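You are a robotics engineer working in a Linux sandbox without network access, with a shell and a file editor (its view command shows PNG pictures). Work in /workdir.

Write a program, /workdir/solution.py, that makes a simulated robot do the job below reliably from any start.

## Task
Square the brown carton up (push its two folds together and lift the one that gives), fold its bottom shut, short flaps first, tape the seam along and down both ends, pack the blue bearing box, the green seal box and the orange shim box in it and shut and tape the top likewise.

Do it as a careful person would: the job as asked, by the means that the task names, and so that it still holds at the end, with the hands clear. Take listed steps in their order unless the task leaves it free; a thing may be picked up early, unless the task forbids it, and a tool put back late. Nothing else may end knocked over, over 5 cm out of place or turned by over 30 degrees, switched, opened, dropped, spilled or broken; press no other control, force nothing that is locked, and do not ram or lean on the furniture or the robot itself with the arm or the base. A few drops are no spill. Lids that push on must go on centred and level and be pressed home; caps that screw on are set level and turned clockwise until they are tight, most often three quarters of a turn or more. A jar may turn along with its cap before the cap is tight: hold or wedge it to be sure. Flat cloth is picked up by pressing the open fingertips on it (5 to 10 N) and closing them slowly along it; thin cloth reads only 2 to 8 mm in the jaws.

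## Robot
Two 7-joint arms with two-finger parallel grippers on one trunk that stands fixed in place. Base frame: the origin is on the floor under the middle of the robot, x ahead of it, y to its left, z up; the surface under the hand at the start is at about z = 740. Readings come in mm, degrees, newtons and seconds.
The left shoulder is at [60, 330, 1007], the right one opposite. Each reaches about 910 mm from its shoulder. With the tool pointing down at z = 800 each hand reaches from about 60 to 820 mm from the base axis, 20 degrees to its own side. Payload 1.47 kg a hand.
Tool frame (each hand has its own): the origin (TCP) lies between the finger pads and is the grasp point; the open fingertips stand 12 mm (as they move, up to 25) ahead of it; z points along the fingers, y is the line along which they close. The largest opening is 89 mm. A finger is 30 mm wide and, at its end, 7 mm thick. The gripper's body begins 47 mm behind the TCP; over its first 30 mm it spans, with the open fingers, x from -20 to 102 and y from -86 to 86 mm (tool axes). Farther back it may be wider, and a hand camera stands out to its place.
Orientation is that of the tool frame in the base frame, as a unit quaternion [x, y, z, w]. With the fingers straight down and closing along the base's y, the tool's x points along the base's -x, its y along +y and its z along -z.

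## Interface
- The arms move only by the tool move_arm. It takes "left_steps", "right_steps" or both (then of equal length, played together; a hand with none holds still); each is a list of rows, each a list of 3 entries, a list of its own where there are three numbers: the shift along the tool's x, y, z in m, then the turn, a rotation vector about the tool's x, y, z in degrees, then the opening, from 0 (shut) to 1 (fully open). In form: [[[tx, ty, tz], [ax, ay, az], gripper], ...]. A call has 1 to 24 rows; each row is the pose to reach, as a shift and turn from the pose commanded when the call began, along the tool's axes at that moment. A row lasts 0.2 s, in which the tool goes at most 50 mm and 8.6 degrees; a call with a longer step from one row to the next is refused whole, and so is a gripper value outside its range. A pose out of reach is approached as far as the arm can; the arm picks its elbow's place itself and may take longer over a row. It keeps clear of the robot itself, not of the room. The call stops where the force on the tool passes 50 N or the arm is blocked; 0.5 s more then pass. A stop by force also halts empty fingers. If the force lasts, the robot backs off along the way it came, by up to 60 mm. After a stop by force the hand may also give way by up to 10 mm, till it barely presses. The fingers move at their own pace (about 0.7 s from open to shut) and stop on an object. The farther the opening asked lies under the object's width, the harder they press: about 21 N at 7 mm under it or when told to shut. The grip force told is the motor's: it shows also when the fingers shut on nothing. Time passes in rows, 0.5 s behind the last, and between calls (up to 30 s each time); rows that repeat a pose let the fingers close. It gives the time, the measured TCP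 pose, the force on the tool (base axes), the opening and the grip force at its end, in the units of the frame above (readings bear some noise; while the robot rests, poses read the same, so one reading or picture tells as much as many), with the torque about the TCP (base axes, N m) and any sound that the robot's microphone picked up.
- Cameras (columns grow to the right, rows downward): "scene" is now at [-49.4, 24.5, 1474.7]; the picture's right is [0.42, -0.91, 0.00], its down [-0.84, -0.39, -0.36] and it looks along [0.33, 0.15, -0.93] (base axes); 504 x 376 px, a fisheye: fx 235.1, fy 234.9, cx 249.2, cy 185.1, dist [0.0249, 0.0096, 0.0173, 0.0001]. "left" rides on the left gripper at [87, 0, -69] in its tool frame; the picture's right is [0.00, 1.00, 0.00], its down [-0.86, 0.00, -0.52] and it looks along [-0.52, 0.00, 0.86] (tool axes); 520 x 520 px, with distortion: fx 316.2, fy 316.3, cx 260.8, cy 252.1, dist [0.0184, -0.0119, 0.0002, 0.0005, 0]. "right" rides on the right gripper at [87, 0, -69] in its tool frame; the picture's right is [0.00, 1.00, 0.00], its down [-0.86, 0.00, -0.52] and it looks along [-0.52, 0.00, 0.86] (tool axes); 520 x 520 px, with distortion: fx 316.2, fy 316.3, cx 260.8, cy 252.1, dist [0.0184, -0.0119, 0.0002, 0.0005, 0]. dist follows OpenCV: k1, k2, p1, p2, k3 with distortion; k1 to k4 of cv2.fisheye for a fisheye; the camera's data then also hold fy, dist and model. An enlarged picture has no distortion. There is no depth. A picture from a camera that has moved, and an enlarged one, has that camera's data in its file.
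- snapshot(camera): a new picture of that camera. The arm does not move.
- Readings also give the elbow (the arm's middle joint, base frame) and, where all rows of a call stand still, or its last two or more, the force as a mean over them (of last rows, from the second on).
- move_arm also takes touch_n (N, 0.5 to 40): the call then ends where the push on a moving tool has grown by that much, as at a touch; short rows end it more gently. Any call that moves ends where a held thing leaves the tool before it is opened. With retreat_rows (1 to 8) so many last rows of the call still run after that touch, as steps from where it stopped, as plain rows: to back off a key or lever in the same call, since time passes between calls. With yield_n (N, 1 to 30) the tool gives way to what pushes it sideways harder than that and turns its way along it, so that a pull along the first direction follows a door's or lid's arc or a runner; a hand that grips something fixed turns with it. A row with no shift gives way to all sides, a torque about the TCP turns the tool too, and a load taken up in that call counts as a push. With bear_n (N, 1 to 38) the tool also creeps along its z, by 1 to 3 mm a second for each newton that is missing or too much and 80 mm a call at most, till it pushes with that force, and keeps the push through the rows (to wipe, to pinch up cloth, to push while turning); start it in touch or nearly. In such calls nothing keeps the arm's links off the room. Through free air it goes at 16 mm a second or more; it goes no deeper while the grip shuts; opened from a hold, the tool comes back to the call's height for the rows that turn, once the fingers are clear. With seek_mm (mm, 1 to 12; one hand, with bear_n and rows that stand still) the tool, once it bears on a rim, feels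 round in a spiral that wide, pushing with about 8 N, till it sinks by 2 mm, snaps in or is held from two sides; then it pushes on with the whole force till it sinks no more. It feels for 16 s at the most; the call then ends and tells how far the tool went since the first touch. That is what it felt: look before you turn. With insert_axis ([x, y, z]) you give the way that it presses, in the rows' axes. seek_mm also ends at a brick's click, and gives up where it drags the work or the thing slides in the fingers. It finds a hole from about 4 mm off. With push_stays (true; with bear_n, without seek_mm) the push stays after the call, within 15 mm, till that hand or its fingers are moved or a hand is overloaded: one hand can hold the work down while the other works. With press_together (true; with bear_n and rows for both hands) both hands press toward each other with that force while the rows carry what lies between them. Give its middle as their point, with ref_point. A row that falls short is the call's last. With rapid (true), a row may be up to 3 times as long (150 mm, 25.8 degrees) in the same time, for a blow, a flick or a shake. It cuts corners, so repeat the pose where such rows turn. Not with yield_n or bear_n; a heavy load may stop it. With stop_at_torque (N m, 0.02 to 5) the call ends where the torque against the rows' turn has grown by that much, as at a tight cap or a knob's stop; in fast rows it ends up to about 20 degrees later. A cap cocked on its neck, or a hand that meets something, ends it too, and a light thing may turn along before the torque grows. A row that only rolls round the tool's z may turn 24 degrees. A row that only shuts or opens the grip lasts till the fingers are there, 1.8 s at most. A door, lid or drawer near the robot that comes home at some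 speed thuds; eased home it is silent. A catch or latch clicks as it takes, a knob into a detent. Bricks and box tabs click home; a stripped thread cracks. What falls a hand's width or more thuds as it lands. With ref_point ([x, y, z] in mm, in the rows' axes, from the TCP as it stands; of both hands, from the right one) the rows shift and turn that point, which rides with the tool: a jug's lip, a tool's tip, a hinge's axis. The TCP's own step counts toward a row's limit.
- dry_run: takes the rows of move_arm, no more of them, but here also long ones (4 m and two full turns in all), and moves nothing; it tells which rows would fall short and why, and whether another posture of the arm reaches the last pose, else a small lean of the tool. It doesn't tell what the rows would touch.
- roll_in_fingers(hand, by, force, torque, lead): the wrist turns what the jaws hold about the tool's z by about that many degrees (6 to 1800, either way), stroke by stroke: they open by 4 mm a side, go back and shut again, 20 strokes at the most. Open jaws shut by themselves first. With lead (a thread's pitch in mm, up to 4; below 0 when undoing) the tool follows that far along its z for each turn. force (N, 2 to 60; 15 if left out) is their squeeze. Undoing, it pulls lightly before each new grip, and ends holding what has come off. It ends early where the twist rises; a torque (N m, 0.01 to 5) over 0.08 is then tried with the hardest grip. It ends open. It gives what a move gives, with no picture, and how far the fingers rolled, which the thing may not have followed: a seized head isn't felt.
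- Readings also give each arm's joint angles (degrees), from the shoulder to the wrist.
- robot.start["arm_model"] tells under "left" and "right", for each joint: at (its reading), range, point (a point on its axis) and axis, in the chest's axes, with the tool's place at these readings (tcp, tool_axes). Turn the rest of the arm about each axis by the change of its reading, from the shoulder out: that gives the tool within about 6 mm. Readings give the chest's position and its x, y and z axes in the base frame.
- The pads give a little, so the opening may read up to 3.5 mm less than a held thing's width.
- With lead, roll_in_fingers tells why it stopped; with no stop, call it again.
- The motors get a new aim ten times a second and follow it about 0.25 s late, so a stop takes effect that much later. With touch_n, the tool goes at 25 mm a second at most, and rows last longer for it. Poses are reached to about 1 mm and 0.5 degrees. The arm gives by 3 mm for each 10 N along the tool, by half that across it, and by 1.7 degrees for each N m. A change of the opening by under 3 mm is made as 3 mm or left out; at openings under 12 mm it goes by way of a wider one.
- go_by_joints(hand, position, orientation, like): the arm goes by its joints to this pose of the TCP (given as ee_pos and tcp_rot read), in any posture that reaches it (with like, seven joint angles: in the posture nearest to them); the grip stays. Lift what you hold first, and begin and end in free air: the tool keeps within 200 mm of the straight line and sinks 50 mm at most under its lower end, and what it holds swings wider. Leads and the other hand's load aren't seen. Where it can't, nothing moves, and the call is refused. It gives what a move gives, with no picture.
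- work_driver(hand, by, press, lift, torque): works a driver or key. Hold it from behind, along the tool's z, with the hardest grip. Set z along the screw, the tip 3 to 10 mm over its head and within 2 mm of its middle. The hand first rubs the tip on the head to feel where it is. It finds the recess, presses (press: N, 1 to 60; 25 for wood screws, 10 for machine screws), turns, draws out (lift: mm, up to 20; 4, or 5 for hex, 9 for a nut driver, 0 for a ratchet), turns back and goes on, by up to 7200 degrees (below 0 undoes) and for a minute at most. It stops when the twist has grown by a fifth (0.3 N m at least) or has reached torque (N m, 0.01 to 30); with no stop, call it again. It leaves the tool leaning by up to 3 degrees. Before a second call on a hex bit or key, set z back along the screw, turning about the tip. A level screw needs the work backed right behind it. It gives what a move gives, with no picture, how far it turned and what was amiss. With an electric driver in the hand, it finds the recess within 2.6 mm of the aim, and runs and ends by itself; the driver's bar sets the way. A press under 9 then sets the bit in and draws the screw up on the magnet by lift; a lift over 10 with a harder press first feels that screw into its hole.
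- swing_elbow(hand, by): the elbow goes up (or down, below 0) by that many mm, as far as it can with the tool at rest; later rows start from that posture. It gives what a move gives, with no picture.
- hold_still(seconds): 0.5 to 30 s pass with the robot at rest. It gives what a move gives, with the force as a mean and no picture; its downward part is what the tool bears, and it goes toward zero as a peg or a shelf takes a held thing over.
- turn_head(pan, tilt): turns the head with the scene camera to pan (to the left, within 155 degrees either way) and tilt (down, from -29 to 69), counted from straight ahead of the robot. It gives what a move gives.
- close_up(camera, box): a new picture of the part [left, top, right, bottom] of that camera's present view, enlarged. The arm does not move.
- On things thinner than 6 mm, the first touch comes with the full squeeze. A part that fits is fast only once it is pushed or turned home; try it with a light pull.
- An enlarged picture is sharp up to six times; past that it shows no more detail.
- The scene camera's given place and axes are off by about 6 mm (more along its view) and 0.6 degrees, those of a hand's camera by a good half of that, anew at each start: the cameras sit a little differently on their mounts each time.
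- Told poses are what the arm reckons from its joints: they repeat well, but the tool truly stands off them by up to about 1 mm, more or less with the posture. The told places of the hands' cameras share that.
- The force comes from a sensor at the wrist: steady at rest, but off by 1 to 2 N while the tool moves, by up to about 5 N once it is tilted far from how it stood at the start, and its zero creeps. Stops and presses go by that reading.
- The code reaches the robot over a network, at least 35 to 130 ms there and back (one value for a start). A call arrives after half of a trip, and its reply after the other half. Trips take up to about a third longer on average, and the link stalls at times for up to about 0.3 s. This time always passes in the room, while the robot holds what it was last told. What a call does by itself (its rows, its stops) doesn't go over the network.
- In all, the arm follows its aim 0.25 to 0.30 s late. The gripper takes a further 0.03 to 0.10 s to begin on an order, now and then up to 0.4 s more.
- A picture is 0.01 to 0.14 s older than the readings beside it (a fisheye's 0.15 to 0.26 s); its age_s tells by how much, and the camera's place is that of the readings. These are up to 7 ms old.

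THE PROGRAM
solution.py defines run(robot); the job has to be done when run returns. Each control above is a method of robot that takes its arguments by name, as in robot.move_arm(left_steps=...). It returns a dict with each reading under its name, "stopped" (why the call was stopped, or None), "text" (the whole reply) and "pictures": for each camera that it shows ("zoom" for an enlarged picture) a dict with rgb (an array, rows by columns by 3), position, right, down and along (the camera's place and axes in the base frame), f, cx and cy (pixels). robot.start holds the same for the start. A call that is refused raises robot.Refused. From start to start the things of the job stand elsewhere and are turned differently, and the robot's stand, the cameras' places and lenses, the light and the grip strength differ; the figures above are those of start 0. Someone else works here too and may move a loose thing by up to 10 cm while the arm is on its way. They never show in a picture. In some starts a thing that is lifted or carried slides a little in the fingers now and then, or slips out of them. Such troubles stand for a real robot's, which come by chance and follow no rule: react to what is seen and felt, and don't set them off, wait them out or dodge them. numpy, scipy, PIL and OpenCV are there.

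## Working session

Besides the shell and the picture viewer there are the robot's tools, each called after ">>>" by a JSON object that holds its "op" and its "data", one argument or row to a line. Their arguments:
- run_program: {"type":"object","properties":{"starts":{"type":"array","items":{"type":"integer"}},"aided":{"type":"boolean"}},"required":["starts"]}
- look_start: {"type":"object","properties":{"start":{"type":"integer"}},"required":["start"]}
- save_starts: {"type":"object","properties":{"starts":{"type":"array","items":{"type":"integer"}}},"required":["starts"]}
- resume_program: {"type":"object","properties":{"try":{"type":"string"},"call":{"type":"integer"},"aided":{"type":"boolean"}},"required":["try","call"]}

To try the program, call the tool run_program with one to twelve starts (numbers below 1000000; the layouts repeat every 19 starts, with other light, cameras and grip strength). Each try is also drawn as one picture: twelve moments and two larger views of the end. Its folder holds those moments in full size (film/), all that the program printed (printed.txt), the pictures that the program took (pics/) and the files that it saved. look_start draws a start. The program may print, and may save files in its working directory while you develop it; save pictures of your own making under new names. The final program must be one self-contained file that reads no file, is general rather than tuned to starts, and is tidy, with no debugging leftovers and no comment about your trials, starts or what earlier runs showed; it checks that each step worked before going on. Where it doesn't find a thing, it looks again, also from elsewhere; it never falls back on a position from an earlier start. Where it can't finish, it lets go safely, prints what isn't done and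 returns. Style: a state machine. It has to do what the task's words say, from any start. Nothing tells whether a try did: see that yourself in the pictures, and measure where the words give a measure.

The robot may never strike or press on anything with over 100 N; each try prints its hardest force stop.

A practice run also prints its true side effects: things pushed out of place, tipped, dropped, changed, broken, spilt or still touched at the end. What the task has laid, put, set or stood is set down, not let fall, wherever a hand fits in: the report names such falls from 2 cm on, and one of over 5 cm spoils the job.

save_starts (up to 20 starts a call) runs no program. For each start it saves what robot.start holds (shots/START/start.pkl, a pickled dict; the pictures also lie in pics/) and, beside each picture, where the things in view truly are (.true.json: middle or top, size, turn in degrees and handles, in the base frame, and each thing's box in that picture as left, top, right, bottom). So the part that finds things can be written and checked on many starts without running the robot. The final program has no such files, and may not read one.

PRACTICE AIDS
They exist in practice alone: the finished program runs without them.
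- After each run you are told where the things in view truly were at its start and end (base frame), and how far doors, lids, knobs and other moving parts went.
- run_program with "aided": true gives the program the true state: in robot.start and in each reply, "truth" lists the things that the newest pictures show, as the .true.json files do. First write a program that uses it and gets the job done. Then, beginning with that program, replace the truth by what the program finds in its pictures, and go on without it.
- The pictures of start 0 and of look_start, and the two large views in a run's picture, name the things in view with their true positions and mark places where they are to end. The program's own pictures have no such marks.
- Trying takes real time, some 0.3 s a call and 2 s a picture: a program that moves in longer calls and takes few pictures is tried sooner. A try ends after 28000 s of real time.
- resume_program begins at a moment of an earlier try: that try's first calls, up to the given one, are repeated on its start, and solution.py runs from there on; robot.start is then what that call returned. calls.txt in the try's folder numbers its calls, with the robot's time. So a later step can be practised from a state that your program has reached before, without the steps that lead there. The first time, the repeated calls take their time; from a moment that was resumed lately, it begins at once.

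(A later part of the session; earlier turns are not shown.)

View /tmp/t.png

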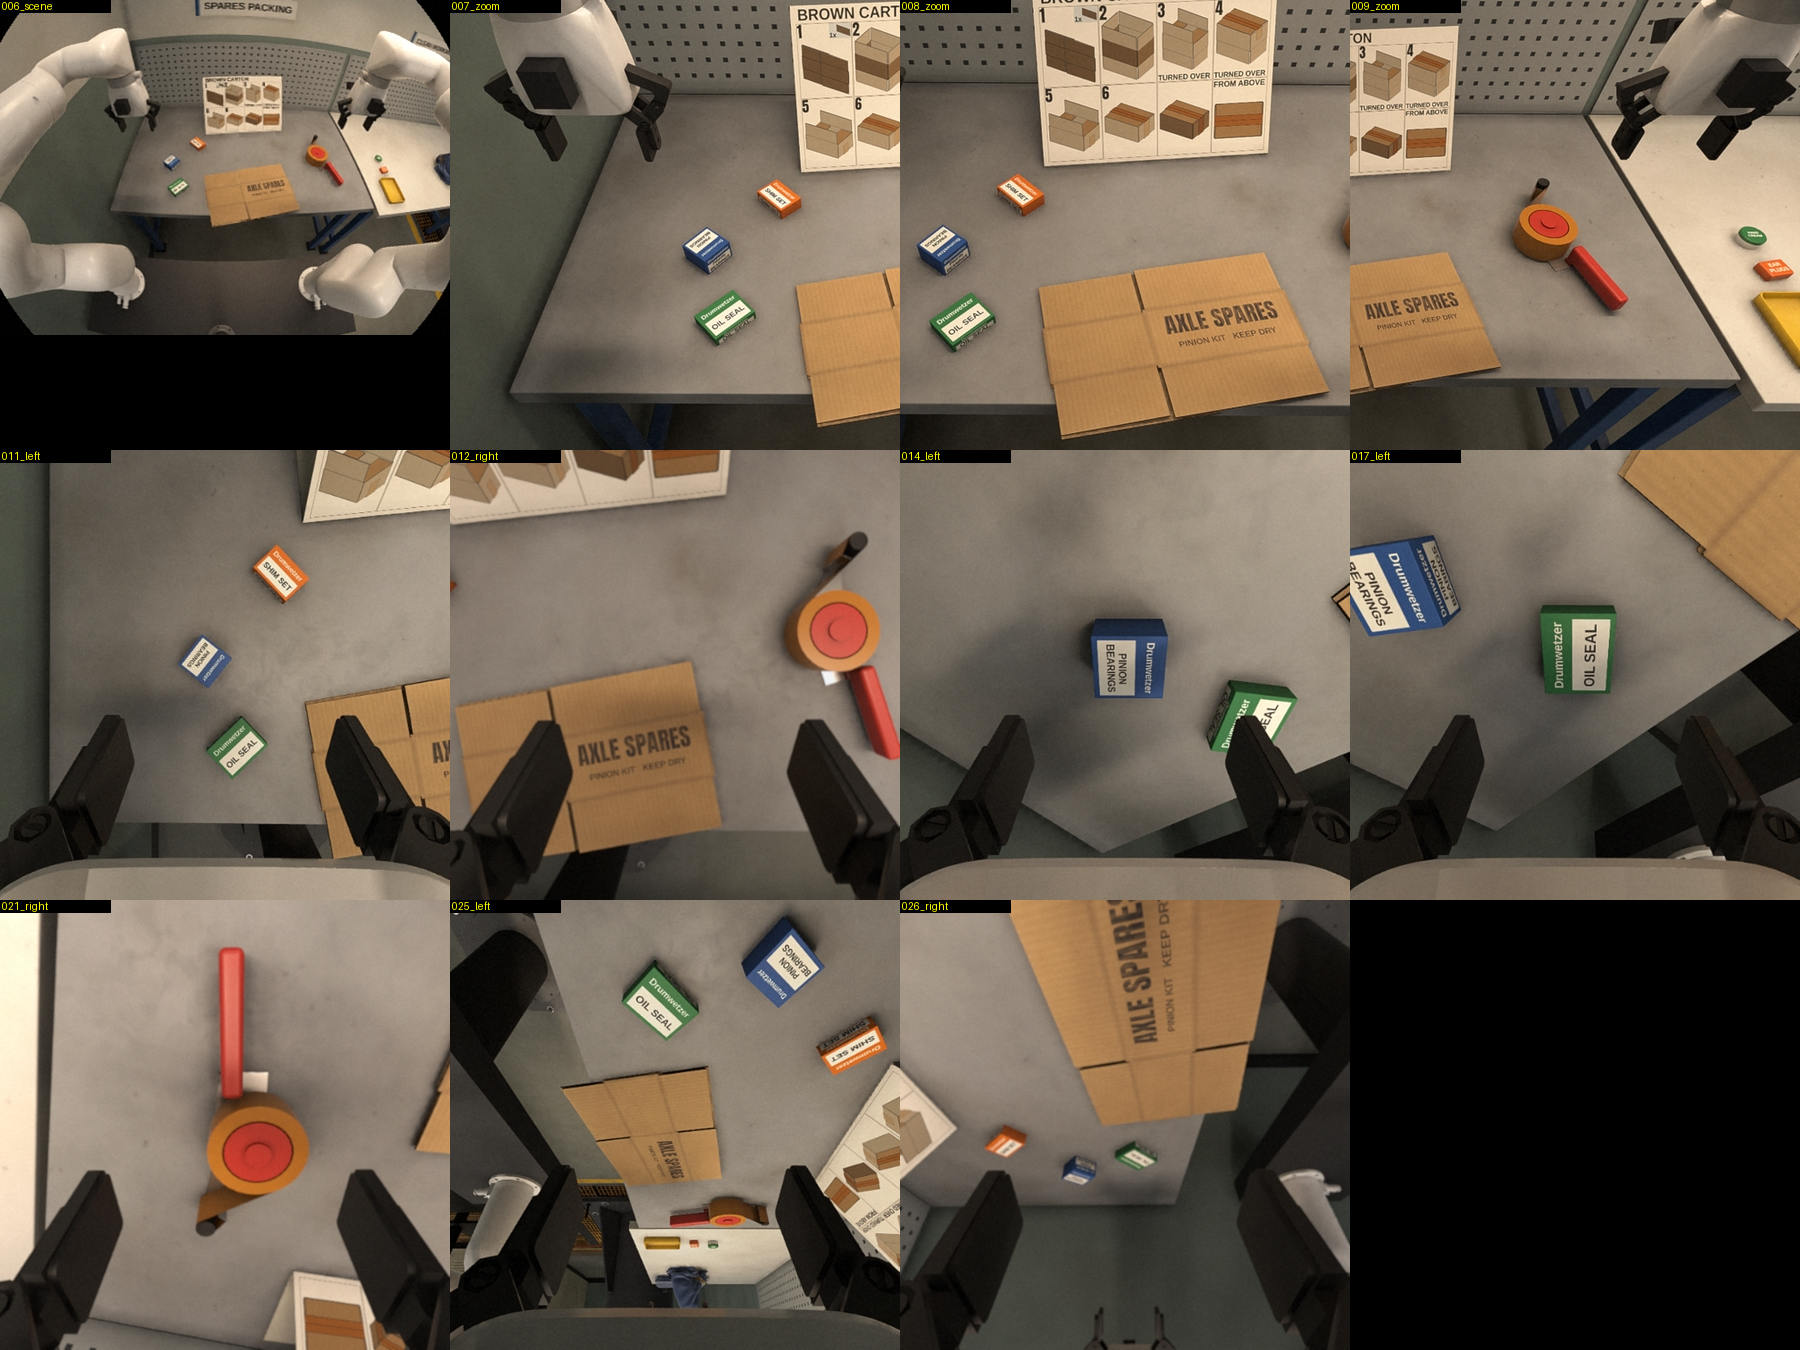

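>>> {"op": "run_program", "data": {
  "starts": [0,1,2,3,4,5,6,7,8],
  "aided": true
}}

```text
start 0: the program ran to its end; ended at 36 s after 24 calls; force stops 0; side effects: none; picture: runs/033_start0/film.png
truly, at the start (base frame, mm): brown carton middle [600.0, -51.0, 742.0], turned -120.0 degrees; blue bearing box middle [419.0, 307.0, 758.0], turned -114.0 degrees; brown carton inside top [564.0, -30.0, 818.0], turned -120.0 degrees; green seal box middle [444.0, 88.0, 750.0], turned 119.0 degrees; orange shim box middle [585.0, 159.0, 752.0], turned -59.0 degrees; brown carton back top flap middle [600.0, -224.0, 751.0], turned to 0.0 degrees (shut 90.0, open 0.0); brown carton back wall middle [526.0, -181.0, 751.0], turned to 178.0 degrees (shut 90.0, open 0.0); brown carton front top flap middle [675.0, -94.0, 742.0], turned to 0.0 degrees (shut 90.0, open 0.0); brown carton back bottom flap middle [451.0, -137.0, 751.0], turned to 0.0 degrees (shut 90.0, open 0.0); brown carton left top flap middle [689.0, -61.0, 748.0], turned to 0.0 degrees (shut 90.0, open 0.0); red tape gun middle [505.0, -498.0, 769.0], turned 15.0 degrees; brown carton left wall middle [618.0, -20.0, 748.0], turned to 2.0 degrees (shut 90.0, open 0.0); brown carton front bottom flap middle [526.0, -8.0, 742.0], turned to 0.0 degrees (shut 90.0, open 0.0); brown carton left bottom flap middle [546.0, 21.0, 748.0], turned to 0.0 degrees (shut 90.0, open 0.0); carton leaflet middle [903.0, -39.0, 873.0], turned -87.0 degrees
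truly, at the end (base frame, mm): brown carton middle [600.0, -51.0, 742.0], turned -120.0 degrees; blue bearing box middle [419.0, 307.0, 758.0], turned -114.0 degrees; brown carton inside top [564.0, -30.0, 818.0], turned -120.0 degrees; green seal box middle [444.0, 88.0, 750.0], turned 119.0 degrees; orange shim box middle [585.0, 159.0, 752.0], turned -59.0 degrees; brown carton back wall middle [526.0, -181.0, 751.0], turned to 178.0 degrees (shut 90.0, open 0.0); brown carton right wall middle [508.0, -211.0, 744.0], turned to 2.0 degrees (shut 90.0, open 0.0); brown carton back bottom flap middle [451.0, -137.0, 751.0], turned to 0.0 degrees (shut 90.0, open 0.0); brown carton right bottom flap middle [437.0, -170.0, 744.0], turned to -0.0 degrees (shut 90.0, open 0.0); brown carton back top flap middle [600.0, -224.0, 751.0], turned to 0.0 degrees (shut 90.0, open 0.0); brown carton front bottom flap middle [526.0, -8.0, 742.0], turned to 0.0 degrees (shut 90.0, open 0.0); brown carton front top flap middle [675.0, -94.0, 742.0], turned to 0.0 degrees (shut 90.0, open 0.0); brown carton left bottom flap middle [546.0, 21.0, 748.0], turned to 0.0 degrees (shut 90.0, open 0.0); red tape gun middle [505.0, -498.0, 769.0], turned 15.0 degrees; brown carton left wall middle [618.0, -20.0, 748.0], turned to 2.0 degrees (shut 90.0, open 0.0); brown carton left top flap middle [689.0, -61.0, 748.0], turned to 0.0 degrees (shut 90.0, open 0.0)
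truly, parts that move: brown carton back top flap turns from 90 (shut) to 0 (open) degrees: 0 at the start, 0 to 0 on the way, 0 at the end; brown carton back wall turns from 90 (shut) to 0 (open) degrees: 178 at the start, 178 to 178 on the way, 178 at the end; brown carton front top flap turns from 90 (shut) to 0 (open) degrees: 0 at the start, 0 to 0 on the way, 0 at the end; brown carton back bottom flap turns from 90 (shut) to 0 (open) degrees: 0 at the start, 0 to 0 on the way, 0 at the end; brown carton left top flap turns from 90 (shut) to 0 (open) degrees: 0 at the start, 0 to 0 on the way, 0 at the end; brown carton left wall turns from 90 (shut) to 0 (open) degrees: 2 at the start, 2 to 2 on the way, 2 at the end; brown carton front bottom flap turns from 90 (shut) to 0 (open) degrees: 0 at the start, 0 to 0 on the way, 0 at the end; brown carton left bottom flap turns from 90 (shut) to 0 (open) degrees: 0 at the start, 0 to 0 on the way, 0 at the end
(17.4, 17.5) [-33. -10.  31. 117.  26.  74.  80.] [-23.  -9.  25. 117.  25.  72.  84.]

start 1: the program ran to its end; ended at 35 s after 25 calls; force stops 0; side effects: none; picture: runs/033_start1/film.png
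truly, at the start (base frame, mm): brown carton middle [505.0, 18.0, 742.0], turned -107.0 degrees; blue bearing box middle [410.0, 292.0, 758.0], turned 84.0 degrees; brown carton inside top [465.0, 31.0, 818.0], turned -107.0 degrees; green seal box middle [500.0, 332.0, 750.0], turned -115.0 degrees; orange shim box middle [577.0, 206.0, 752.0], turned 119.0 degrees; brown carton back bottom flap middle [379.0, -100.0, 751.0], turned to 0.0 degrees (shut 90.0, open 0.0); brown carton back wall middle [462.0, -125.0, 751.0], turned to 178.0 degrees (shut 90.0, open 0.0); brown carton front bottom flap middle [423.0, 43.0, 742.0], turned to 0.0 degrees (shut 90.0, open 0.0); brown carton back top flap middle [544.0, -150.0, 751.0], turned to 0.0 degrees (shut 90.0, open 0.0); brown carton left bottom flap middle [436.0, 76.0, 748.0], turned to 0.0 degrees (shut 90.0, open 0.0); brown carton left wall middle [515.0, 52.0, 748.0], turned to 2.0 degrees (shut 90.0, open 0.0); brown carton front top flap middle [588.0, -7.0, 742.0], turned to 0.0 degrees (shut 90.0, open 0.0); brown carton left top flap middle [594.0, 28.0, 748.0], turned to 0.0 degrees (shut 90.0, open 0.0); red tape gun middle [583.0, -304.0, 769.0], turned 20.0 degrees
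truly, at the end (base frame, mm): brown carton middle [505.0, 18.0, 742.0], turned -107.0 degrees; blue bearing box middle [410.0, 292.0, 758.0], turned 84.0 degrees; brown carton inside top [465.0, 31.0, 818.0], turned -107.0 degrees; green seal box middle [500.0, 332.0, 750.0], turned -115.0 degrees; orange shim box middle [577.0, 206.0, 752.0], turned 119.0 degrees; red tape gun middle [583.0, -304.0, 769.0], turned 20.0 degrees; brown carton right top flap middle [530.0, -183.0, 744.0], turned to -0.0 degrees (shut 90.0, open 0.0); brown carton back top flap middle [544.0, -150.0, 751.0], turned to 0.0 degrees (shut 90.0, open 0.0); brown carton right wall middle [451.0, -159.0, 744.0], turned to 2.0 degrees (shut 90.0, open 0.0); brown carton back wall middle [462.0, -125.0, 751.0], turned to 178.0 degrees (shut 90.0, open 0.0); brown carton right bottom flap middle [373.0, -135.0, 744.0], turned to -0.0 degrees (shut 90.0, open 0.0); brown carton back bottom flap middle [379.0, -100.0, 751.0], turned to 0.0 degrees (shut 90.0, open 0.0); brown carton left bottom flap middle [436.0, 76.0, 748.0], turned to 0.0 degrees (shut 90.0, open 0.0); brown carton left wall middle [515.0, 52.0, 748.0], turned to 2.0 degrees (shut 90.0, open 0.0); brown carton front bottom flap middle [423.0, 43.0, 742.0], turned to 0.0 degrees (shut 90.0, open 0.0); brown carton left top flap middle [594.0, 28.0, 748.0], turned to 0.0 degrees (shut 90.0, open 0.0)
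truly, parts that move: brown carton back bottom flap turns from 90 (shut) to 0 (open) degrees: 0 at the start, 0 to 0 on the way, 0 at the end; brown carton back wall turns from 90 (shut) to 0 (open) degrees: 178 at the start, 178 to 178 on the way, 178 at the end; brown carton front bottom flap turns from 90 (shut) to 0 (open) degrees: 0 at the start, 0 to 0 on the way, 0 at the end; brown carton back top flap turns from 90 (shut) to 0 (open) degrees: 0 at the start, 0 to 0 on the way, 0 at the end; brown carton left bottom flap turns from 90 (shut) to 0 (open) degrees: 0 at the start, 0 to 0 on the way, 0 at the end; brown carton left wall turns from 90 (shut) to 0 (open) degrees: 2 at the start, 2 to 2 on the way, 2 at the end; brown carton front top flap turns from 90 (shut) to 0 (open) degrees: 0 at the start, 0 to 0 on the way, 0 at the end; brown carton left top flap turns from 90 (shut) to 0 (open) degrees: 0 at the start, 0 to 0 on the way, 0 at the end
(19.7, 22.8) [-34.  -9.  32. 117.  26.  74.  80.] [-21.  -9.  23. 118.  25.  72.  83.]

start 2: the program ran to its end; ended at 35 s after 24 calls; force stops 0; side effects: none; picture: runs/033_start2/film.png
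truly, at the start (base frame, mm): brown carton middle [496.0, -37.0, 742.0], turned -109.0 degrees; blue bearing box middle [374.0, 179.0, 758.0], turned 140.0 degrees; brown carton inside top [456.0, -24.0, 818.0], turned -109.0 degrees; green seal box middle [487.0, 236.0, 750.0], turned -167.0 degrees; orange shim box middle [544.0, 140.0, 752.0], turned 170.0 degrees; brown carton back top flap middle [528.0, -207.0, 751.0], turned to 0.0 degrees (shut 90.0, open 0.0); carton leaflet middle [767.0, -61.0, 873.0], turned -93.0 degrees; red tape gun middle [597.0, -416.0, 769.0], turned -2.0 degrees; brown carton back wall middle [446.0, -179.0, 751.0], turned to 178.0 degrees (shut 90.0, open 0.0); brown carton front top flap middle [577.0, -66.0, 742.0], turned to 0.0 degrees (shut 90.0, open 0.0); brown carton left top flap middle [585.0, -31.0, 748.0], turned to 0.0 degrees (shut 90.0, open 0.0); brown carton left wall middle [507.0, -4.0, 748.0], turned to 2.0 degrees (shut 90.0, open 0.0); brown carton left bottom flap middle [429.0, 23.0, 748.0], turned to 0.0 degrees (shut 90.0, open 0.0); brown carton back bottom flap middle [365.0, -151.0, 751.0], turned to 0.0 degrees (shut 90.0, open 0.0); brown carton front bottom flap middle [414.0, -9.0, 742.0], turned to 0.0 degrees (shut 90.0, open 0.0)
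truly, at the end (base frame, mm): brown carton middle [496.0, -37.0, 742.0], turned -109.0 degrees; blue bearing box middle [374.0, 179.0, 758.0], turned 140.0 degrees; brown carton inside top [456.0, -24.0, 818.0], turned -109.0 degrees; green seal box middle [487.0, 236.0, 750.0], turned -167.0 degrees; orange shim box middle [544.0, 140.0, 752.0], turned 170.0 degrees; brown carton back top flap middle [528.0, -207.0, 751.0], turned to 0.0 degrees (shut 90.0, open 0.0); brown carton back wall middle [446.0, -179.0, 751.0], turned to 178.0 degrees (shut 90.0, open 0.0); brown carton back bottom flap middle [365.0, -151.0, 751.0], turned to 0.0 degrees (shut 90.0, open 0.0); brown carton right bottom flap middle [357.0, -185.0, 744.0], turned to -0.0 degrees (shut 90.0, open 0.0); brown carton front top flap middle [577.0, -66.0, 742.0], turned to 0.0 degrees (shut 90.0, open 0.0); red tape gun middle [597.0, -416.0, 769.0], turned -2.0 degrees; brown carton left top flap middle [585.0, -31.0, 748.0], turned to 0.0 degrees (shut 90.0, open 0.0); brown carton left wall middle [507.0, -4.0, 748.0], turned to 2.0 degrees (shut 90.0, open 0.0); brown carton left bottom flap middle [429.0, 23.0, 748.0], turned to 0.0 degrees (shut 90.0, open 0.0); brown carton front bottom flap middle [414.0, -9.0, 742.0], turned to 0.0 degrees (shut 90.0, open 0.0); carton leaflet middle [767.0, -61.0, 873.0], turned -93.0 degrees
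truly, parts that move: brown carton back top flap turns from 90 (shut) to 0 (open) degrees: 0 at the start, 0 to 0 on the way, 0 at the end; brown carton back wall turns from 90 (shut) to 0 (open) degrees: 178 at the start, 178 to 178 on the way, 178 at the end; brown carton front top flap turns from 90 (shut) to 0 (open) degrees: 0 at the start, 0 to 0 on the way, 0 at the end; brown carton left top flap turns from 90 (shut) to 0 (open) degrees: 0 at the start, 0 to 0 on the way, 0 at the end; brown carton left wall turns from 90 (shut) to 0 (open) degrees: 2 at the start, 2 to 2 on the way, 2 at the end; brown carton left bottom flap turns from 90 (shut) to 0 (open) degrees: 0 at the start, 0 to 0 on the way, 0 at the end; brown carton back bottom flap turns from 90 (shut) to 0 (open) degrees: 0 at the start, 0 to 0 on the way, 0 at the end; brown carton front bottom flap turns from 90 (shut) to 0 (open) degrees: 0 at the start, 0 to 0 on the way, 0 at the end
(16.1, 15.9) [-33. -10.  31. 117.  26.  74.  80.] [ 30.  -9. -24. 118.  17.  69.  90.]

start 3: the program ran to its end; ended at 32 s after 25 calls; force stops 0; side effects: none; picture: runs/033_start3/film.png
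truly, at the start (base frame, mm): brown carton middle [564.0, 4.0, 742.0], turned -98.0 degrees; blue bearing box middle [443.0, 229.0, 758.0], turned -41.0 degrees; brown carton inside top [523.0, 10.0, 818.0], turned -98.0 degrees; green seal box middle [569.0, 328.0, 750.0], turned -156.0 degrees; orange shim box middle [713.0, 203.0, 752.0], turned -141.0 degrees; brown carton back bottom flap middle [459.0, -133.0, 751.0], turned to 0.0 degrees (shut 90.0, open 0.0); brown carton back wall middle [545.0, -144.0, 751.0], turned to 178.0 degrees (shut 90.0, open 0.0); brown carton front bottom flap middle [479.0, 16.0, 742.0], turned to 0.0 degrees (shut 90.0, open 0.0); brown carton left bottom flap middle [487.0, 50.0, 748.0], turned to 0.0 degrees (shut 90.0, open 0.0); brown carton left wall middle [569.0, 39.0, 748.0], turned to 2.0 degrees (shut 90.0, open 0.0); brown carton back top flap middle [630.0, -156.0, 751.0], turned to 0.0 degrees (shut 90.0, open 0.0); brown carton front top flap middle [650.0, -7.0, 742.0], turned to 0.0 degrees (shut 90.0, open 0.0); brown carton left top flap middle [651.0, 28.0, 748.0], turned to 0.0 degrees (shut 90.0, open 0.0); red tape gun middle [512.0, -388.0, 769.0], turned 34.0 degrees
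truly, at the end (base frame, mm): brown carton middle [564.0, 4.0, 742.0], turned -98.0 degrees; blue bearing box middle [443.0, 229.0, 758.0], turned -41.0 degrees; brown carton inside top [523.0, 10.0, 818.0], turned -98.0 degrees; green seal box middle [569.0, 328.0, 750.0], turned -156.0 degrees; orange shim box middle [713.0, 203.0, 752.0], turned -141.0 degrees; brown carton right wall middle [540.0, -179.0, 744.0], turned to 2.0 degrees (shut 90.0, open 0.0); brown carton right bottom flap middle [459.0, -168.0, 744.0], turned to -0.0 degrees (shut 90.0, open 0.0); brown carton back wall middle [545.0, -144.0, 751.0], turned to 178.0 degrees (shut 90.0, open 0.0); brown carton back bottom flap middle [459.0, -133.0, 751.0], turned to 0.0 degrees (shut 90.0, open 0.0); red tape gun middle [512.0, -388.0, 769.0], turned 34.0 degrees; brown carton right top flap middle [622.0, -190.0, 744.0], turned to -0.0 degrees (shut 90.0, open 0.0); brown carton back top flap middle [630.0, -156.0, 751.0], turned to 0.0 degrees (shut 90.0, open 0.0); brown carton left bottom flap middle [487.0, 50.0, 748.0], turned to 0.0 degrees (shut 90.0, open 0.0); brown carton left wall middle [569.0, 39.0, 748.0], turned to 2.0 degrees (shut 90.0, open 0.0); brown carton front bottom flap middle [479.0, 16.0, 742.0], turned to 0.0 degrees (shut 90.0, open 0.0); brown carton left top flap middle [651.0, 28.0, 748.0], turned to 0.0 degrees (shut 90.0, open 0.0)
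truly, parts that move: brown carton back bottom flap turns from 90 (shut) to 0 (open) degrees: 0 at the start, 0 to 0 on the way, 0 at the end; brown carton back wall turns from 90 (shut) to 0 (open) degrees: 178 at the start, 178 to 178 on the way, 178 at the end; brown carton front bottom flap turns from 90 (shut) to 0 (open) degrees: 0 at the start, 0 to 0 on the way, 0 at the end; brown carton left bottom flap turns from 90 (shut) to 0 (open) degrees: 0 at the start, 0 to 0 on the way, 0 at the end; brown carton left wall turns from 90 (shut) to 0 (open) degrees: 2 at the start, 2 to 2 on the way, 2 at the end; brown carton back top flap turns from 90 (shut) to 0 (open) degrees: 0 at the start, 0 to 0 on the way, 0 at the end; brown carton front top flap turns from 90 (shut) to 0 (open) degrees: 0 at the start, 0 to 0 on the way, 0 at the end; brown carton left top flap turns from 90 (shut) to 0 (open) degrees: 0 at the start, 0 to 0 on the way, 0 at the end
(22.4, 22.6) [  2.  -8.  -1. 117.  21.  72.  84.] [-21.  -9.  23. 117.  25.  72.  83.]

start 4: the program crashed; ended at 10 s after 3 calls; force stops 0; side effects: none; picture: runs/033_start4/film.png
truly, at the start (base frame, mm): brown carton middle [544.0, 38.0, 742.0], turned -91.0 degrees; blue bearing box middle [386.0, 246.0, 758.0], turned -25.0 degrees; brown carton inside top [502.0, 39.0, 818.0], turned -91.0 degrees; green seal box middle [575.0, 293.0, 750.0], turned 99.0 degrees; orange shim box middle [679.0, 225.0, 752.0], turned -179.0 degrees; brown carton back bottom flap middle [454.0, -110.0, 751.0], turned to 0.0 degrees (shut 90.0, open 0.0); brown carton back wall middle [541.0, -112.0, 751.0], turned to 178.0 degrees (shut 90.0, open 0.0); brown carton front bottom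 flap middle [458.0, 40.0, 742.0], turned to 0.0 degrees (shut 90.0, open 0.0); brown carton left bottom flap middle [462.0, 75.0, 748.0], turned to 0.0 degrees (shut 90.0, open 0.0); brown carton left wall middle [545.0, 73.0, 748.0], turned to 2.0 degrees (shut 90.0, open 0.0); brown carton back top flap middle [627.0, -114.0, 751.0], turned to 0.0 degrees (shut 90.0, open 0.0); brown carton front top flap middle [630.0, 36.0, 742.0], turned to 0.0 degrees (shut 90.0, open 0.0); brown carton left top flap middle [627.0, 71.0, 748.0], turned to 0.0 degrees (shut 90.0, open 0.0); red tape gun middle [542.0, -341.0, 769.0], turned 6.0 degrees
truly, at the end (base frame, mm): brown carton middle [544.0, 38.0, 742.0], turned -91.0 degrees; blue bearing box middle [386.0, 246.0, 758.0], turned -25.0 degrees; brown carton inside top [502.0, 39.0, 818.0], turned -91.0 degrees; green seal box middle [575.0, 293.0, 750.0], turned 99.0 degrees; orange shim box middle [679.0, 225.0, 752.0], turned -179.0 degrees; brown carton right bottom flap middle [457.0, -145.0, 744.0], turned to -0.0 degrees (shut 90.0, open 0.0); brown carton back bottom flap middle [454.0, -110.0, 751.0], turned to 0.0 degrees (shut 90.0, open 0.0); brown carton right wall middle [540.0, -147.0, 744.0], turned to 2.0 degrees (shut 90.0, open 0.0); brown carton back wall middle [541.0, -112.0, 751.0], turned to 178.0 degrees (shut 90.0, open 0.0); red tape gun middle [542.0, -341.0, 769.0], turned 6.0 degrees; brown carton right top flap middle [622.0, -149.0, 744.0], turned to -0.0 degrees (shut 90.0, open 0.0); brown carton back top flap middle [627.0, -114.0, 751.0], turned to 0.0 degrees (shut 90.0, open 0.0); brown carton left bottom flap middle [462.0, 75.0, 748.0], turned to 0.0 degrees (shut 90.0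, open 0.0); brown carton front bottom flap middle [458.0, 40.0, 742.0], turned to 0.0 degrees (shut 90.0, open 0.0); brown carton left wall middle [545.0, 73.0, 748.0], turned to 2.0 degrees (shut 90.0, open 0.0)
truly, parts that move: brown carton back bottom flap turns from 90 (shut) to 0 (open) degrees: 0 at the start, 0 to 0 on the way, 0 at the end; brown carton back wall turns from 90 (shut) to 0 (open) degrees: 178 at the start, 178 to 178 on the way, 178 at the end; brown carton front bottom flap turns from 90 (shut) to 0 (open) degrees: 0 at the start, 0 to 0 on the way, 0 at the end; brown carton left bottom flap turns from 90 (shut) to 0 (open) degrees: 0 at the start, 0 to 0 on the way, 0 at the end; brown carton left wall turns from 90 (shut) to 0 (open) degrees: 2 at the start, 2 to 2 on the way, 2 at the end; brown carton back top flap turns from 90 (shut) to 0 (open) degrees: 0 at the start, 0 to 0 on the way, 0 at the end; brown carton front top flap turns from 90 (shut) to 0 (open) degrees: 0 at the start, 0 to 0 on the way, 0 at the end; brown carton left top flap turns from 90 (shut) to 0 (open) degrees: 0 at the start, 0 to 0 on the way, 0 at the end
Traceback (most recent call last):
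  File "solution.py", line 387, in run
    b.prepare(left=[Pose(np.array([440,250,1120.]),axes(-UP,heading(0)),1)],right=[Pose(np.array([430,-400,1150.]),axes(-UP,heading(0)),1)])
    ~~~~~~~~~^^^^^^^^^^^^^^^^^^^^^^^^^^^^^^^^^^^^^^^^^^^^^^^^^^^^^^^^^^^^^^^^^^^^^^^^^^^^^^^^^^^^^^^^^^^^^^^^^^^^^^^^^^^^^^^^^^^^^^^^^^^^^^^
  File "solution.py", line 323, in prepare
    self.move(**far, dwell=1)
    ~~~~~~~~~^^^^^^^^^^^^^^^^
  File "solution.py", line 274, in move
    raise Trouble("a pose was out of reach")
<run_path>.Trouble: a pose was out of reach

start 5: the program ran to its end; ended at 25 s after 21 calls; force stops 0; side effects: none; picture: runs/033_start5/film.png
truly, at the start (base frame, mm): brown carton middle [556.0, -81.0, 742.0], turned -66.0 degrees; blue bearing box middle [531.0, 98.0, 758.0], turned 171.0 degrees; brown carton inside top [517.0, -98.0, 818.0], turned -66.0 degrees; green seal box middle [635.0, 176.0, 750.0], turned 133.0 degrees; orange shim box middle [438.0, 214.0, 752.0], turned 21.0 degrees; brown carton back bottom flap middle [538.0, -253.0, 751.0], turned to 0.0 degrees (shut 90.0, open 0.0); brown carton front bottom flap middle [477.0, -116.0, 742.0], turned to 0.0 degrees (shut 90.0, open 0.0); brown carton left bottom flap middle [466.0, -83.0, 748.0], turned to 0.0 degrees (shut 90.0, open 0.0); brown carton back wall middle [617.0, -218.0, 751.0], turned to 178.0 degrees (shut 90.0, open 0.0); brown carton left wall middle [541.0, -49.0, 748.0], turned to 2.0 degrees (shut 90.0, open 0.0); brown carton back top flap middle [696.0, -182.0, 751.0], turned to 0.0 degrees (shut 90.0, open 0.0); brown carton left top flap middle [617.0, -15.0, 748.0], turned to 0.0 degrees (shut 90.0, open 0.0); brown carton front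 top flap middle [635.0, -46.0, 742.0], turned to 0.0 degrees (shut 90.0, open 0.0); red tape gun middle [620.0, -419.0, 769.0], turned -11.0 degrees
truly, at the end (base frame, mm): brown carton middle [556.0, -81.0, 742.0], turned -66.0 degrees; blue bearing box middle [531.0, 98.0, 758.0], turned 171.0 degrees; brown carton inside top [517.0, -98.0, 818.0], turned -66.0 degrees; green seal box middle [635.0, 176.0, 750.0], turned 133.0 degrees; orange shim box middle [438.0, 214.0, 752.0], turned 21.0 degrees; brown carton back bottom flap middle [538.0, -253.0, 751.0], turned to 0.0 degrees (shut 90.0, open 0.0); brown carton back wall middle [617.0, -218.0, 751.0], turned to 178.0 degrees (shut 90.0, open 0.0); brown carton front bottom flap middle [477.0, -116.0, 742.0], turned to 0.0 degrees (shut 90.0, open 0.0); brown carton left bottom flap middle [466.0, -83.0, 748.0], turned to 0.0 degrees (shut 90.0, open 0.0); brown carton left wall middle [541.0, -49.0, 748.0], turned to 2.0 degrees (shut 90.0, open 0.0); brown carton back top flap middle [696.0, -182.0, 751.0], turned to 0.0 degrees (shut 90.0, open 0.0); red tape gun middle [620.0, -419.0, 769.0], turned -11.0 degrees; brown carton front top flap middle [635.0, -46.0, 742.0], turned to 0.0 degrees (shut 90.0, open 0.0); brown carton left top flap middle [617.0, -15.0, 748.0], turned to 0.0 degrees (shut 90.0, open 0.0)
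truly, parts that move: brown carton back bottom flap turns from 90 (shut) to 0 (open) degrees: 0 at the start, 0 to 0 on the way, 0 at the end; brown carton front bottom flap turns from 90 (shut) to 0 (open) degrees: 0 at the start, 0 to 0 on the way, 0 at the end; brown carton left bottom flap turns from 90 (shut) to 0 (open) degrees: 0 at the start, 0 to 0 on the way, 0 at the end; brown carton back wall turns from 90 (shut) to 0 (open) degrees: 178 at the start, 178 to 178 on the way, 178 at the end; brown carton left wall turns from 90 (shut) to 0 (open) degrees: 2 at the start, 2 to 2 on the way, 2 at the end; brown carton back top flap turns from 90 (shut) to 0 (open) degrees: 0 at the start, 0 to 0 on the way, 0 at the end; brown carton left top flap turns from 90 (shut) to 0 (open) degrees: 0 at the start, 0 to 0 on the way, 0 at the end; brown carton front top flap turns from 90 (shut) to 0 (open) degrees: 0 at the start, 0 to 0 on the way, 0 at the end
gun the right arm has no posture for the way
(22.5, 19.0) [-18.  -8.  17. 117.  24.  73.  82.] [-13.  -8.  15. 117.  24.  72.  84.]

start 6: the program ran to its end; ended at 34 s after 24 calls; force stops 0; side effects: none; picture: runs/033_start6/film.png
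truly, at the start (base frame, mm): brown carton middle [603.0, -71.0, 742.0], turned -89.0 degrees; blue bearing box middle [460.0, 271.0, 758.0], turned -137.0 degrees; brown carton inside top [561.0, -72.0, 818.0], turned -89.0 degrees; green seal box middle [624.0, 149.0, 750.0], turned 150.0 degrees; orange shim box middle [592.0, 276.0, 752.0], turned 139.0 degrees; brown carton back bottom flap middle [519.0, -223.0, 751.0], turned to 0.0 degrees (shut 90.0, open 0.0); brown carton front bottom flap middle [516.0, -73.0, 742.0], turned to 0.0 degrees (shut 90.0, open 0.0); brown carton left bottom flap middle [520.0, -38.0, 748.0], turned to 0.0 degrees (shut 90.0, open 0.0); brown carton back wall middle [605.0, -221.0, 751.0], turned to 178.0 degrees (shut 90.0, open 0.0); brown carton left wall middle [602.0, -36.0, 748.0], turned to 2.0 degrees (shut 90.0, open 0.0); brown carton back top flap middle [691.0, -220.0, 751.0], turned to 0.0 degrees (shut 90.0, open 0.0); brown carton front top flap middle [689.0, -70.0, 742.0], turned to 0.0 degrees (shut 90.0, open 0.0); brown carton left top flap middle [685.0, -35.0, 748.0], turned to 0.0 degrees (shut 90.0, open 0.0); red tape gun middle [624.0, -440.0, 769.0], turned 30.0 degrees
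truly, at the end (base frame, mm): brown carton middle [603.0, -71.0, 742.0], turned -89.0 degrees; blue bearing box middle [460.0, 271.0, 758.0], turned -137.0 degrees; brown carton inside top [561.0, -72.0, 818.0], turned -89.0 degrees; green seal box middle [624.0, 149.0, 750.0], turned 150.0 degrees; orange shim box middle [592.0, 276.0, 752.0], turned 139.0 degrees; brown carton back bottom flap middle [519.0, -223.0, 751.0], turned to 0.0 degrees (shut 90.0, open 0.0); brown carton right bottom flap middle [523.0, -258.0, 744.0], turned to -0.0 degrees (shut 90.0, open 0.0); brown carton back wall middle [605.0, -221.0, 751.0], turned to 178.0 degrees (shut 90.0, open 0.0); brown carton front bottom flap middle [516.0, -73.0, 742.0], turned to 0.0 degrees (shut 90.0, open 0.0); brown carton back top flap middle [691.0, -220.0, 751.0], turned to 0.0 degrees (shut 90.0, open 0.0); brown carton left bottom flap middle [520.0, -38.0, 748.0], turned to 0.0 degrees (shut 90.0, open 0.0); brown carton left wall middle [602.0, -36.0, 748.0], turned to 2.0 degrees (shut 90.0, open 0.0); red tape gun middle [624.0, -440.0, 769.0], turned 30.0 degrees; brown carton front top flap middle [689.0, -70.0, 742.0], turned to 0.0 degrees (shut 90.0, open 0.0); brown carton left top flap middle [685.0, -35.0, 748.0], turned to 0.0 degrees (shut 90.0, open 0.0)
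truly, parts that move: brown carton back bottom flap turns from 90 (shut) to 0 (open) degrees: 0 at the start, 0 to 0 on the way, 0 at the end; brown carton front bottom flap turns from 90 (shut) to 0 (open) degrees: 0 at the start, 0 to 0 on the way, 0 at the end; brown carton left bottom flap turns from 90 (shut) to 0 (open) degrees: 0 at the start, 0 to 0 on the way, 0 at the end; brown carton back wall turns from 90 (shut) to 0 (open) degrees: 178 at the start, 178 to 178 on the way, 178 at the end; brown carton left wall turns from 90 (shut) to 0 (open) degrees: 2 at the start, 2 to 2 on the way, 2 at the end; brown carton back top flap turns from 90 (shut) to 0 (open) degrees: 0 at the start, 0 to 0 on the way, 0 at the end; brown carton front top flap turns from 90 (shut) to 0 (open) degrees: 0 at the start, 0 to 0 on the way, 0 at the end; brown carton left top flap turns from 90 (shut) to 0 (open) degrees: 0 at the start, 0 to 0 on the way, 0 at the end
(20.9, 21.1) [ -2.  -8.   3. 117.  21.  72.  83.] [ 21.  -8. -17. 117.  19.  70.  88.]

start 7: the program ran to its end; ended at 32 s after 23 calls; force stops 0; side effects: none; picture: runs/033_start7/film.png
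truly, at the start (base frame, mm): brown carton middle [505.0, -75.0, 742.0], turned -80.0 degrees; blue bearing box middle [554.0, 125.0, 758.0], turned 9.0 degrees; brown carton inside top [463.0, -83.0, 818.0], turned -80.0 degrees; green seal box middle [646.0, 228.0, 750.0], turned 81.0 degrees; orange shim box middle [693.0, 128.0, 752.0], turned 15.0 degrees; brown carton back bottom flap middle [447.0, -239.0, 751.0], turned to 0.0 degrees (shut 90.0, open 0.0); brown carton back wall middle [532.0, -223.0, 751.0], turned to 178.0 degrees (shut 90.0, open 0.0); brown carton front bottom flap middle [420.0, -91.0, 742.0], turned to 0.0 degrees (shut 90.0, open 0.0); brown carton left bottom flap middle [417.0, -56.0, 748.0], turned to 0.0 degrees (shut 90.0, open 0.0); brown carton left wall middle [498.0, -41.0, 748.0], turned to 2.0 degrees (shut 90.0, open 0.0); brown carton left top flap middle [579.0, -26.0, 748.0], turned to 0.0 degrees (shut 90.0, open 0.0); brown carton back top flap middle [617.0, -207.0, 751.0], turned to 0.0 degrees (shut 90.0, open 0.0); brown carton front top flap middle [589.0, -60.0, 742.0], turned to 0.0 degrees (shut 90.0, open 0.0)
truly, at the end (base frame, mm): brown carton middle [505.0, -75.0, 742.0], turned -80.0 degrees; blue bearing box middle [554.0, 125.0, 758.0], turned 9.0 degrees; brown carton inside top [463.0, -83.0, 818.0], turned -80.0 degrees; green seal box middle [646.0, 228.0, 750.0], turned 81.0 degrees; orange shim box middle [693.0, 128.0, 752.0], turned 15.0 degrees; brown carton back wall middle [532.0, -223.0, 751.0], turned to 178.0 degrees (shut 90.0, open 0.0); brown carton back bottom flap middle [447.0, -239.0, 751.0], turned to 0.0 degrees (shut 90.0, open 0.0); brown carton back top flap middle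 [617.0, -207.0, 751.0], turned to 0.0 degrees (shut 90.0, open 0.0); brown carton front bottom flap middle [420.0, -91.0, 742.0], turned to 0.0 degrees (shut 90.0, open 0.0); brown carton left wall middle [498.0, -41.0, 748.0], turned to 2.0 degrees (shut 90.0, open 0.0); brown carton left bottom flap middle [417.0, -56.0, 748.0], turned to 0.0 degrees (shut 90.0, open 0.0); brown carton front top flap middle [589.0, -60.0, 742.0], turned to 0.0 degrees (shut 90.0, open 0.0); brown carton left top flap middle [579.0, -26.0, 748.0], turned to 0.0 degrees (shut 90.0, open 0.0); red tape gun middle [591.0, -488.0, 769.0], turned 9.0 degrees
truly, parts that move: brown carton back bottom flap turns from 90 (shut) to 0 (open) degrees: 0 at the start, 0 to 0 on the way, 0 at the end; brown carton back wall turns from 90 (shut) to 0 (open) degrees: 178 at the start, 178 to 178 on the way, 178 at the end; brown carton front bottom flap turns from 90 (shut) to 0 (open) degrees: 0 at the start, 0 to 0 on the way, 0 at the end; brown carton left bottom flap turns from 90 (shut) to 0 (open) degrees: 0 at the start, 0 to 0 on the way, 0 at the end; brown carton left wall turns from 90 (shut) to 0 (open) degrees: 2 at the start, 2 to 2 on the way, 2 at the end; brown carton left top flap turns from 90 (shut) to 0 (open) degrees: 0 at the start, 0 to 0 on the way, 0 at the end; brown carton back top flap turns from 90 (shut) to 0 (open) degrees: 0 at the start, 0 to 0 on the way, 0 at the end; brown carton front top flap turns from 90 (shut) to 0 (open) degrees: 0 at the start, 0 to 0 on the way, 0 at the end
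(22.5, 22.6) [ -5.  -8.   5. 117.  22.  72.  84.] [ 14.  -8. -10. 118.  20.  70.  87.]

start 8: the program ran to its end; ended at 29 s after 22 calls; force stops 0; side effects: none; picture: runs/033_start8/film.png
truly, at the start (base frame, mm): brown carton middle [628.0, 0.0, 742.0], turned -109.0 degrees; blue bearing box middle [638.0, 174.0, 758.0], turned 8.0 degrees; brown carton inside top [588.0, 14.0, 818.0], turned -109.0 degrees; green seal box middle [739.0, 250.0, 750.0], turned 32.0 degrees; orange shim box middle [563.0, 217.0, 752.0], turned 98.0 degrees; brown carton back bottom flap middle [499.0, -114.0, 751.0], turned to 0.0 degrees (shut 90.0, open 0.0); brown carton right bottom flap middle [491.0, -149.0, 744.0], turned to -0.0 degrees (shut 90.0, open 0.0); brown carton back wall middle [581.0, -142.0, 751.0], turned to 178.0 degrees (shut 90.0, open 0.0); brown carton front bottom flap middle [546.0, 28.0, 742.0], turned to 0.0 degrees (shut 90.0, open 0.0); brown carton left bottom flap middle [561.0, 60.0, 748.0], turned to 0.0 degrees (shut 90.0, open 0.0); brown carton left wall middle [639.0, 34.0, 748.0], turned to 2.0 degrees (shut 90.0, open 0.0); brown carton back top flap middle [662.0, -169.0, 751.0], turned to 0.0 degrees (shut 90.0, open 0.0); brown carton front top flap middle [710.0, -27.0, 742.0], turned to 0.0 degrees (shut 90.0, open 0.0); brown carton left top flap middle [718.0, 7.0, 748.0], turned to 0.0 degrees (shut 90.0, open 0.0); red tape gun middle [642.0, -345.0, 769.0], turned -4.0 degrees
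truly, at the end (base frame, mm): brown carton middle [628.0, 0.0, 742.0], turned -109.0 degrees; blue bearing box middle [638.0, 174.0, 758.0], turned 8.0 degrees; brown carton inside top [588.0, 14.0, 818.0], turned -109.0 degrees; green seal box middle [739.0, 250.0, 750.0], turned 32.0 degrees; orange shim box middle [563.0, 217.0, 752.0], turned 98.0 degrees; brown carton right bottom flap middle [491.0, -149.0, 744.0], turned to -0.0 degrees (shut 90.0, open 0.0); brown carton right wall middle [569.0, -175.0, 744.0], turned to 2.0 degrees (shut 90.0, open 0.0); brown carton back bottom flap middle [499.0, -114.0, 751.0], turned to 0.0 degrees (shut 90.0, open 0.0); brown carton back wall middle [581.0, -142.0, 751.0], turned to 178.0 degrees (shut 90.0, open 0.0); brown carton right top flap middle [647.0, -201.0, 744.0], turned to -0.0 degrees (shut 90.0, open 0.0); brown carton back top flap middle [662.0, -169.0, 751.0], turned to 0.0 degrees (shut 90.0, open 0.0); red tape gun middle [642.0, -345.0, 769.0], turned -4.0 degrees; brown carton left bottom flap middle [561.0, 60.0, 748.0], turned to 0.0 degrees (shut 90.0, open 0.0); brown carton front bottom flap middle [546.0, 28.0, 742.0], turned to 0.0 degrees (shut 90.0, open 0.0); brown carton left wall middle [639.0, 34.0, 748.0], turned to 2.0 degrees (shut 90.0, open 0.0); brown carton front top flap middle [710.0, -27.0, 742.0], turned to 0.0 degrees (shut 90.0, open 0.0)
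truly, parts that move: brown carton back bottom flap turns from 90 (shut) to 0 (open) degrees: 0 at the start, 0 to 0 on the way, 0 at the end; brown carton right bottom flap turns from 90 (shut) to 0 (open) degrees: -0 at the start, -0 to -0 on the way, -0 at the end; brown carton back wall turns from 90 (shut) to 0 (open) degrees: 178 at the start, 178 to 178 on the way, 178 at the end; brown carton front bottom flap turns from 90 (shut) to 0 (open) degrees: 0 at the start, 0 to 0 on the way, 0 at the end; brown carton left bottom flap turns from 90 (shut) to 0 (open) degrees: 0 at the start, 0 to 0 on the way, 0 at the end; brown carton left wall turns from 90 (shut) to 0 (open) degrees: 2 at the start, 2 to 2 on the way, 2 at the end; brown carton back top flap turns from 90 (shut) to 0 (open) degrees: 0 at the start, 0 to 0 on the way, 0 at the end; brown carton front top flap turns from 90 (shut) to 0 (open) degrees: 0 at the start, 0 to 0 on the way, 0 at the end
gun the right arm has no posture for the way
(20.7, 20.0) [-72. -20.  63. 115.  37.  81.  71.] [-13.  -8.  16. 117.  23.  72.  85.]
```

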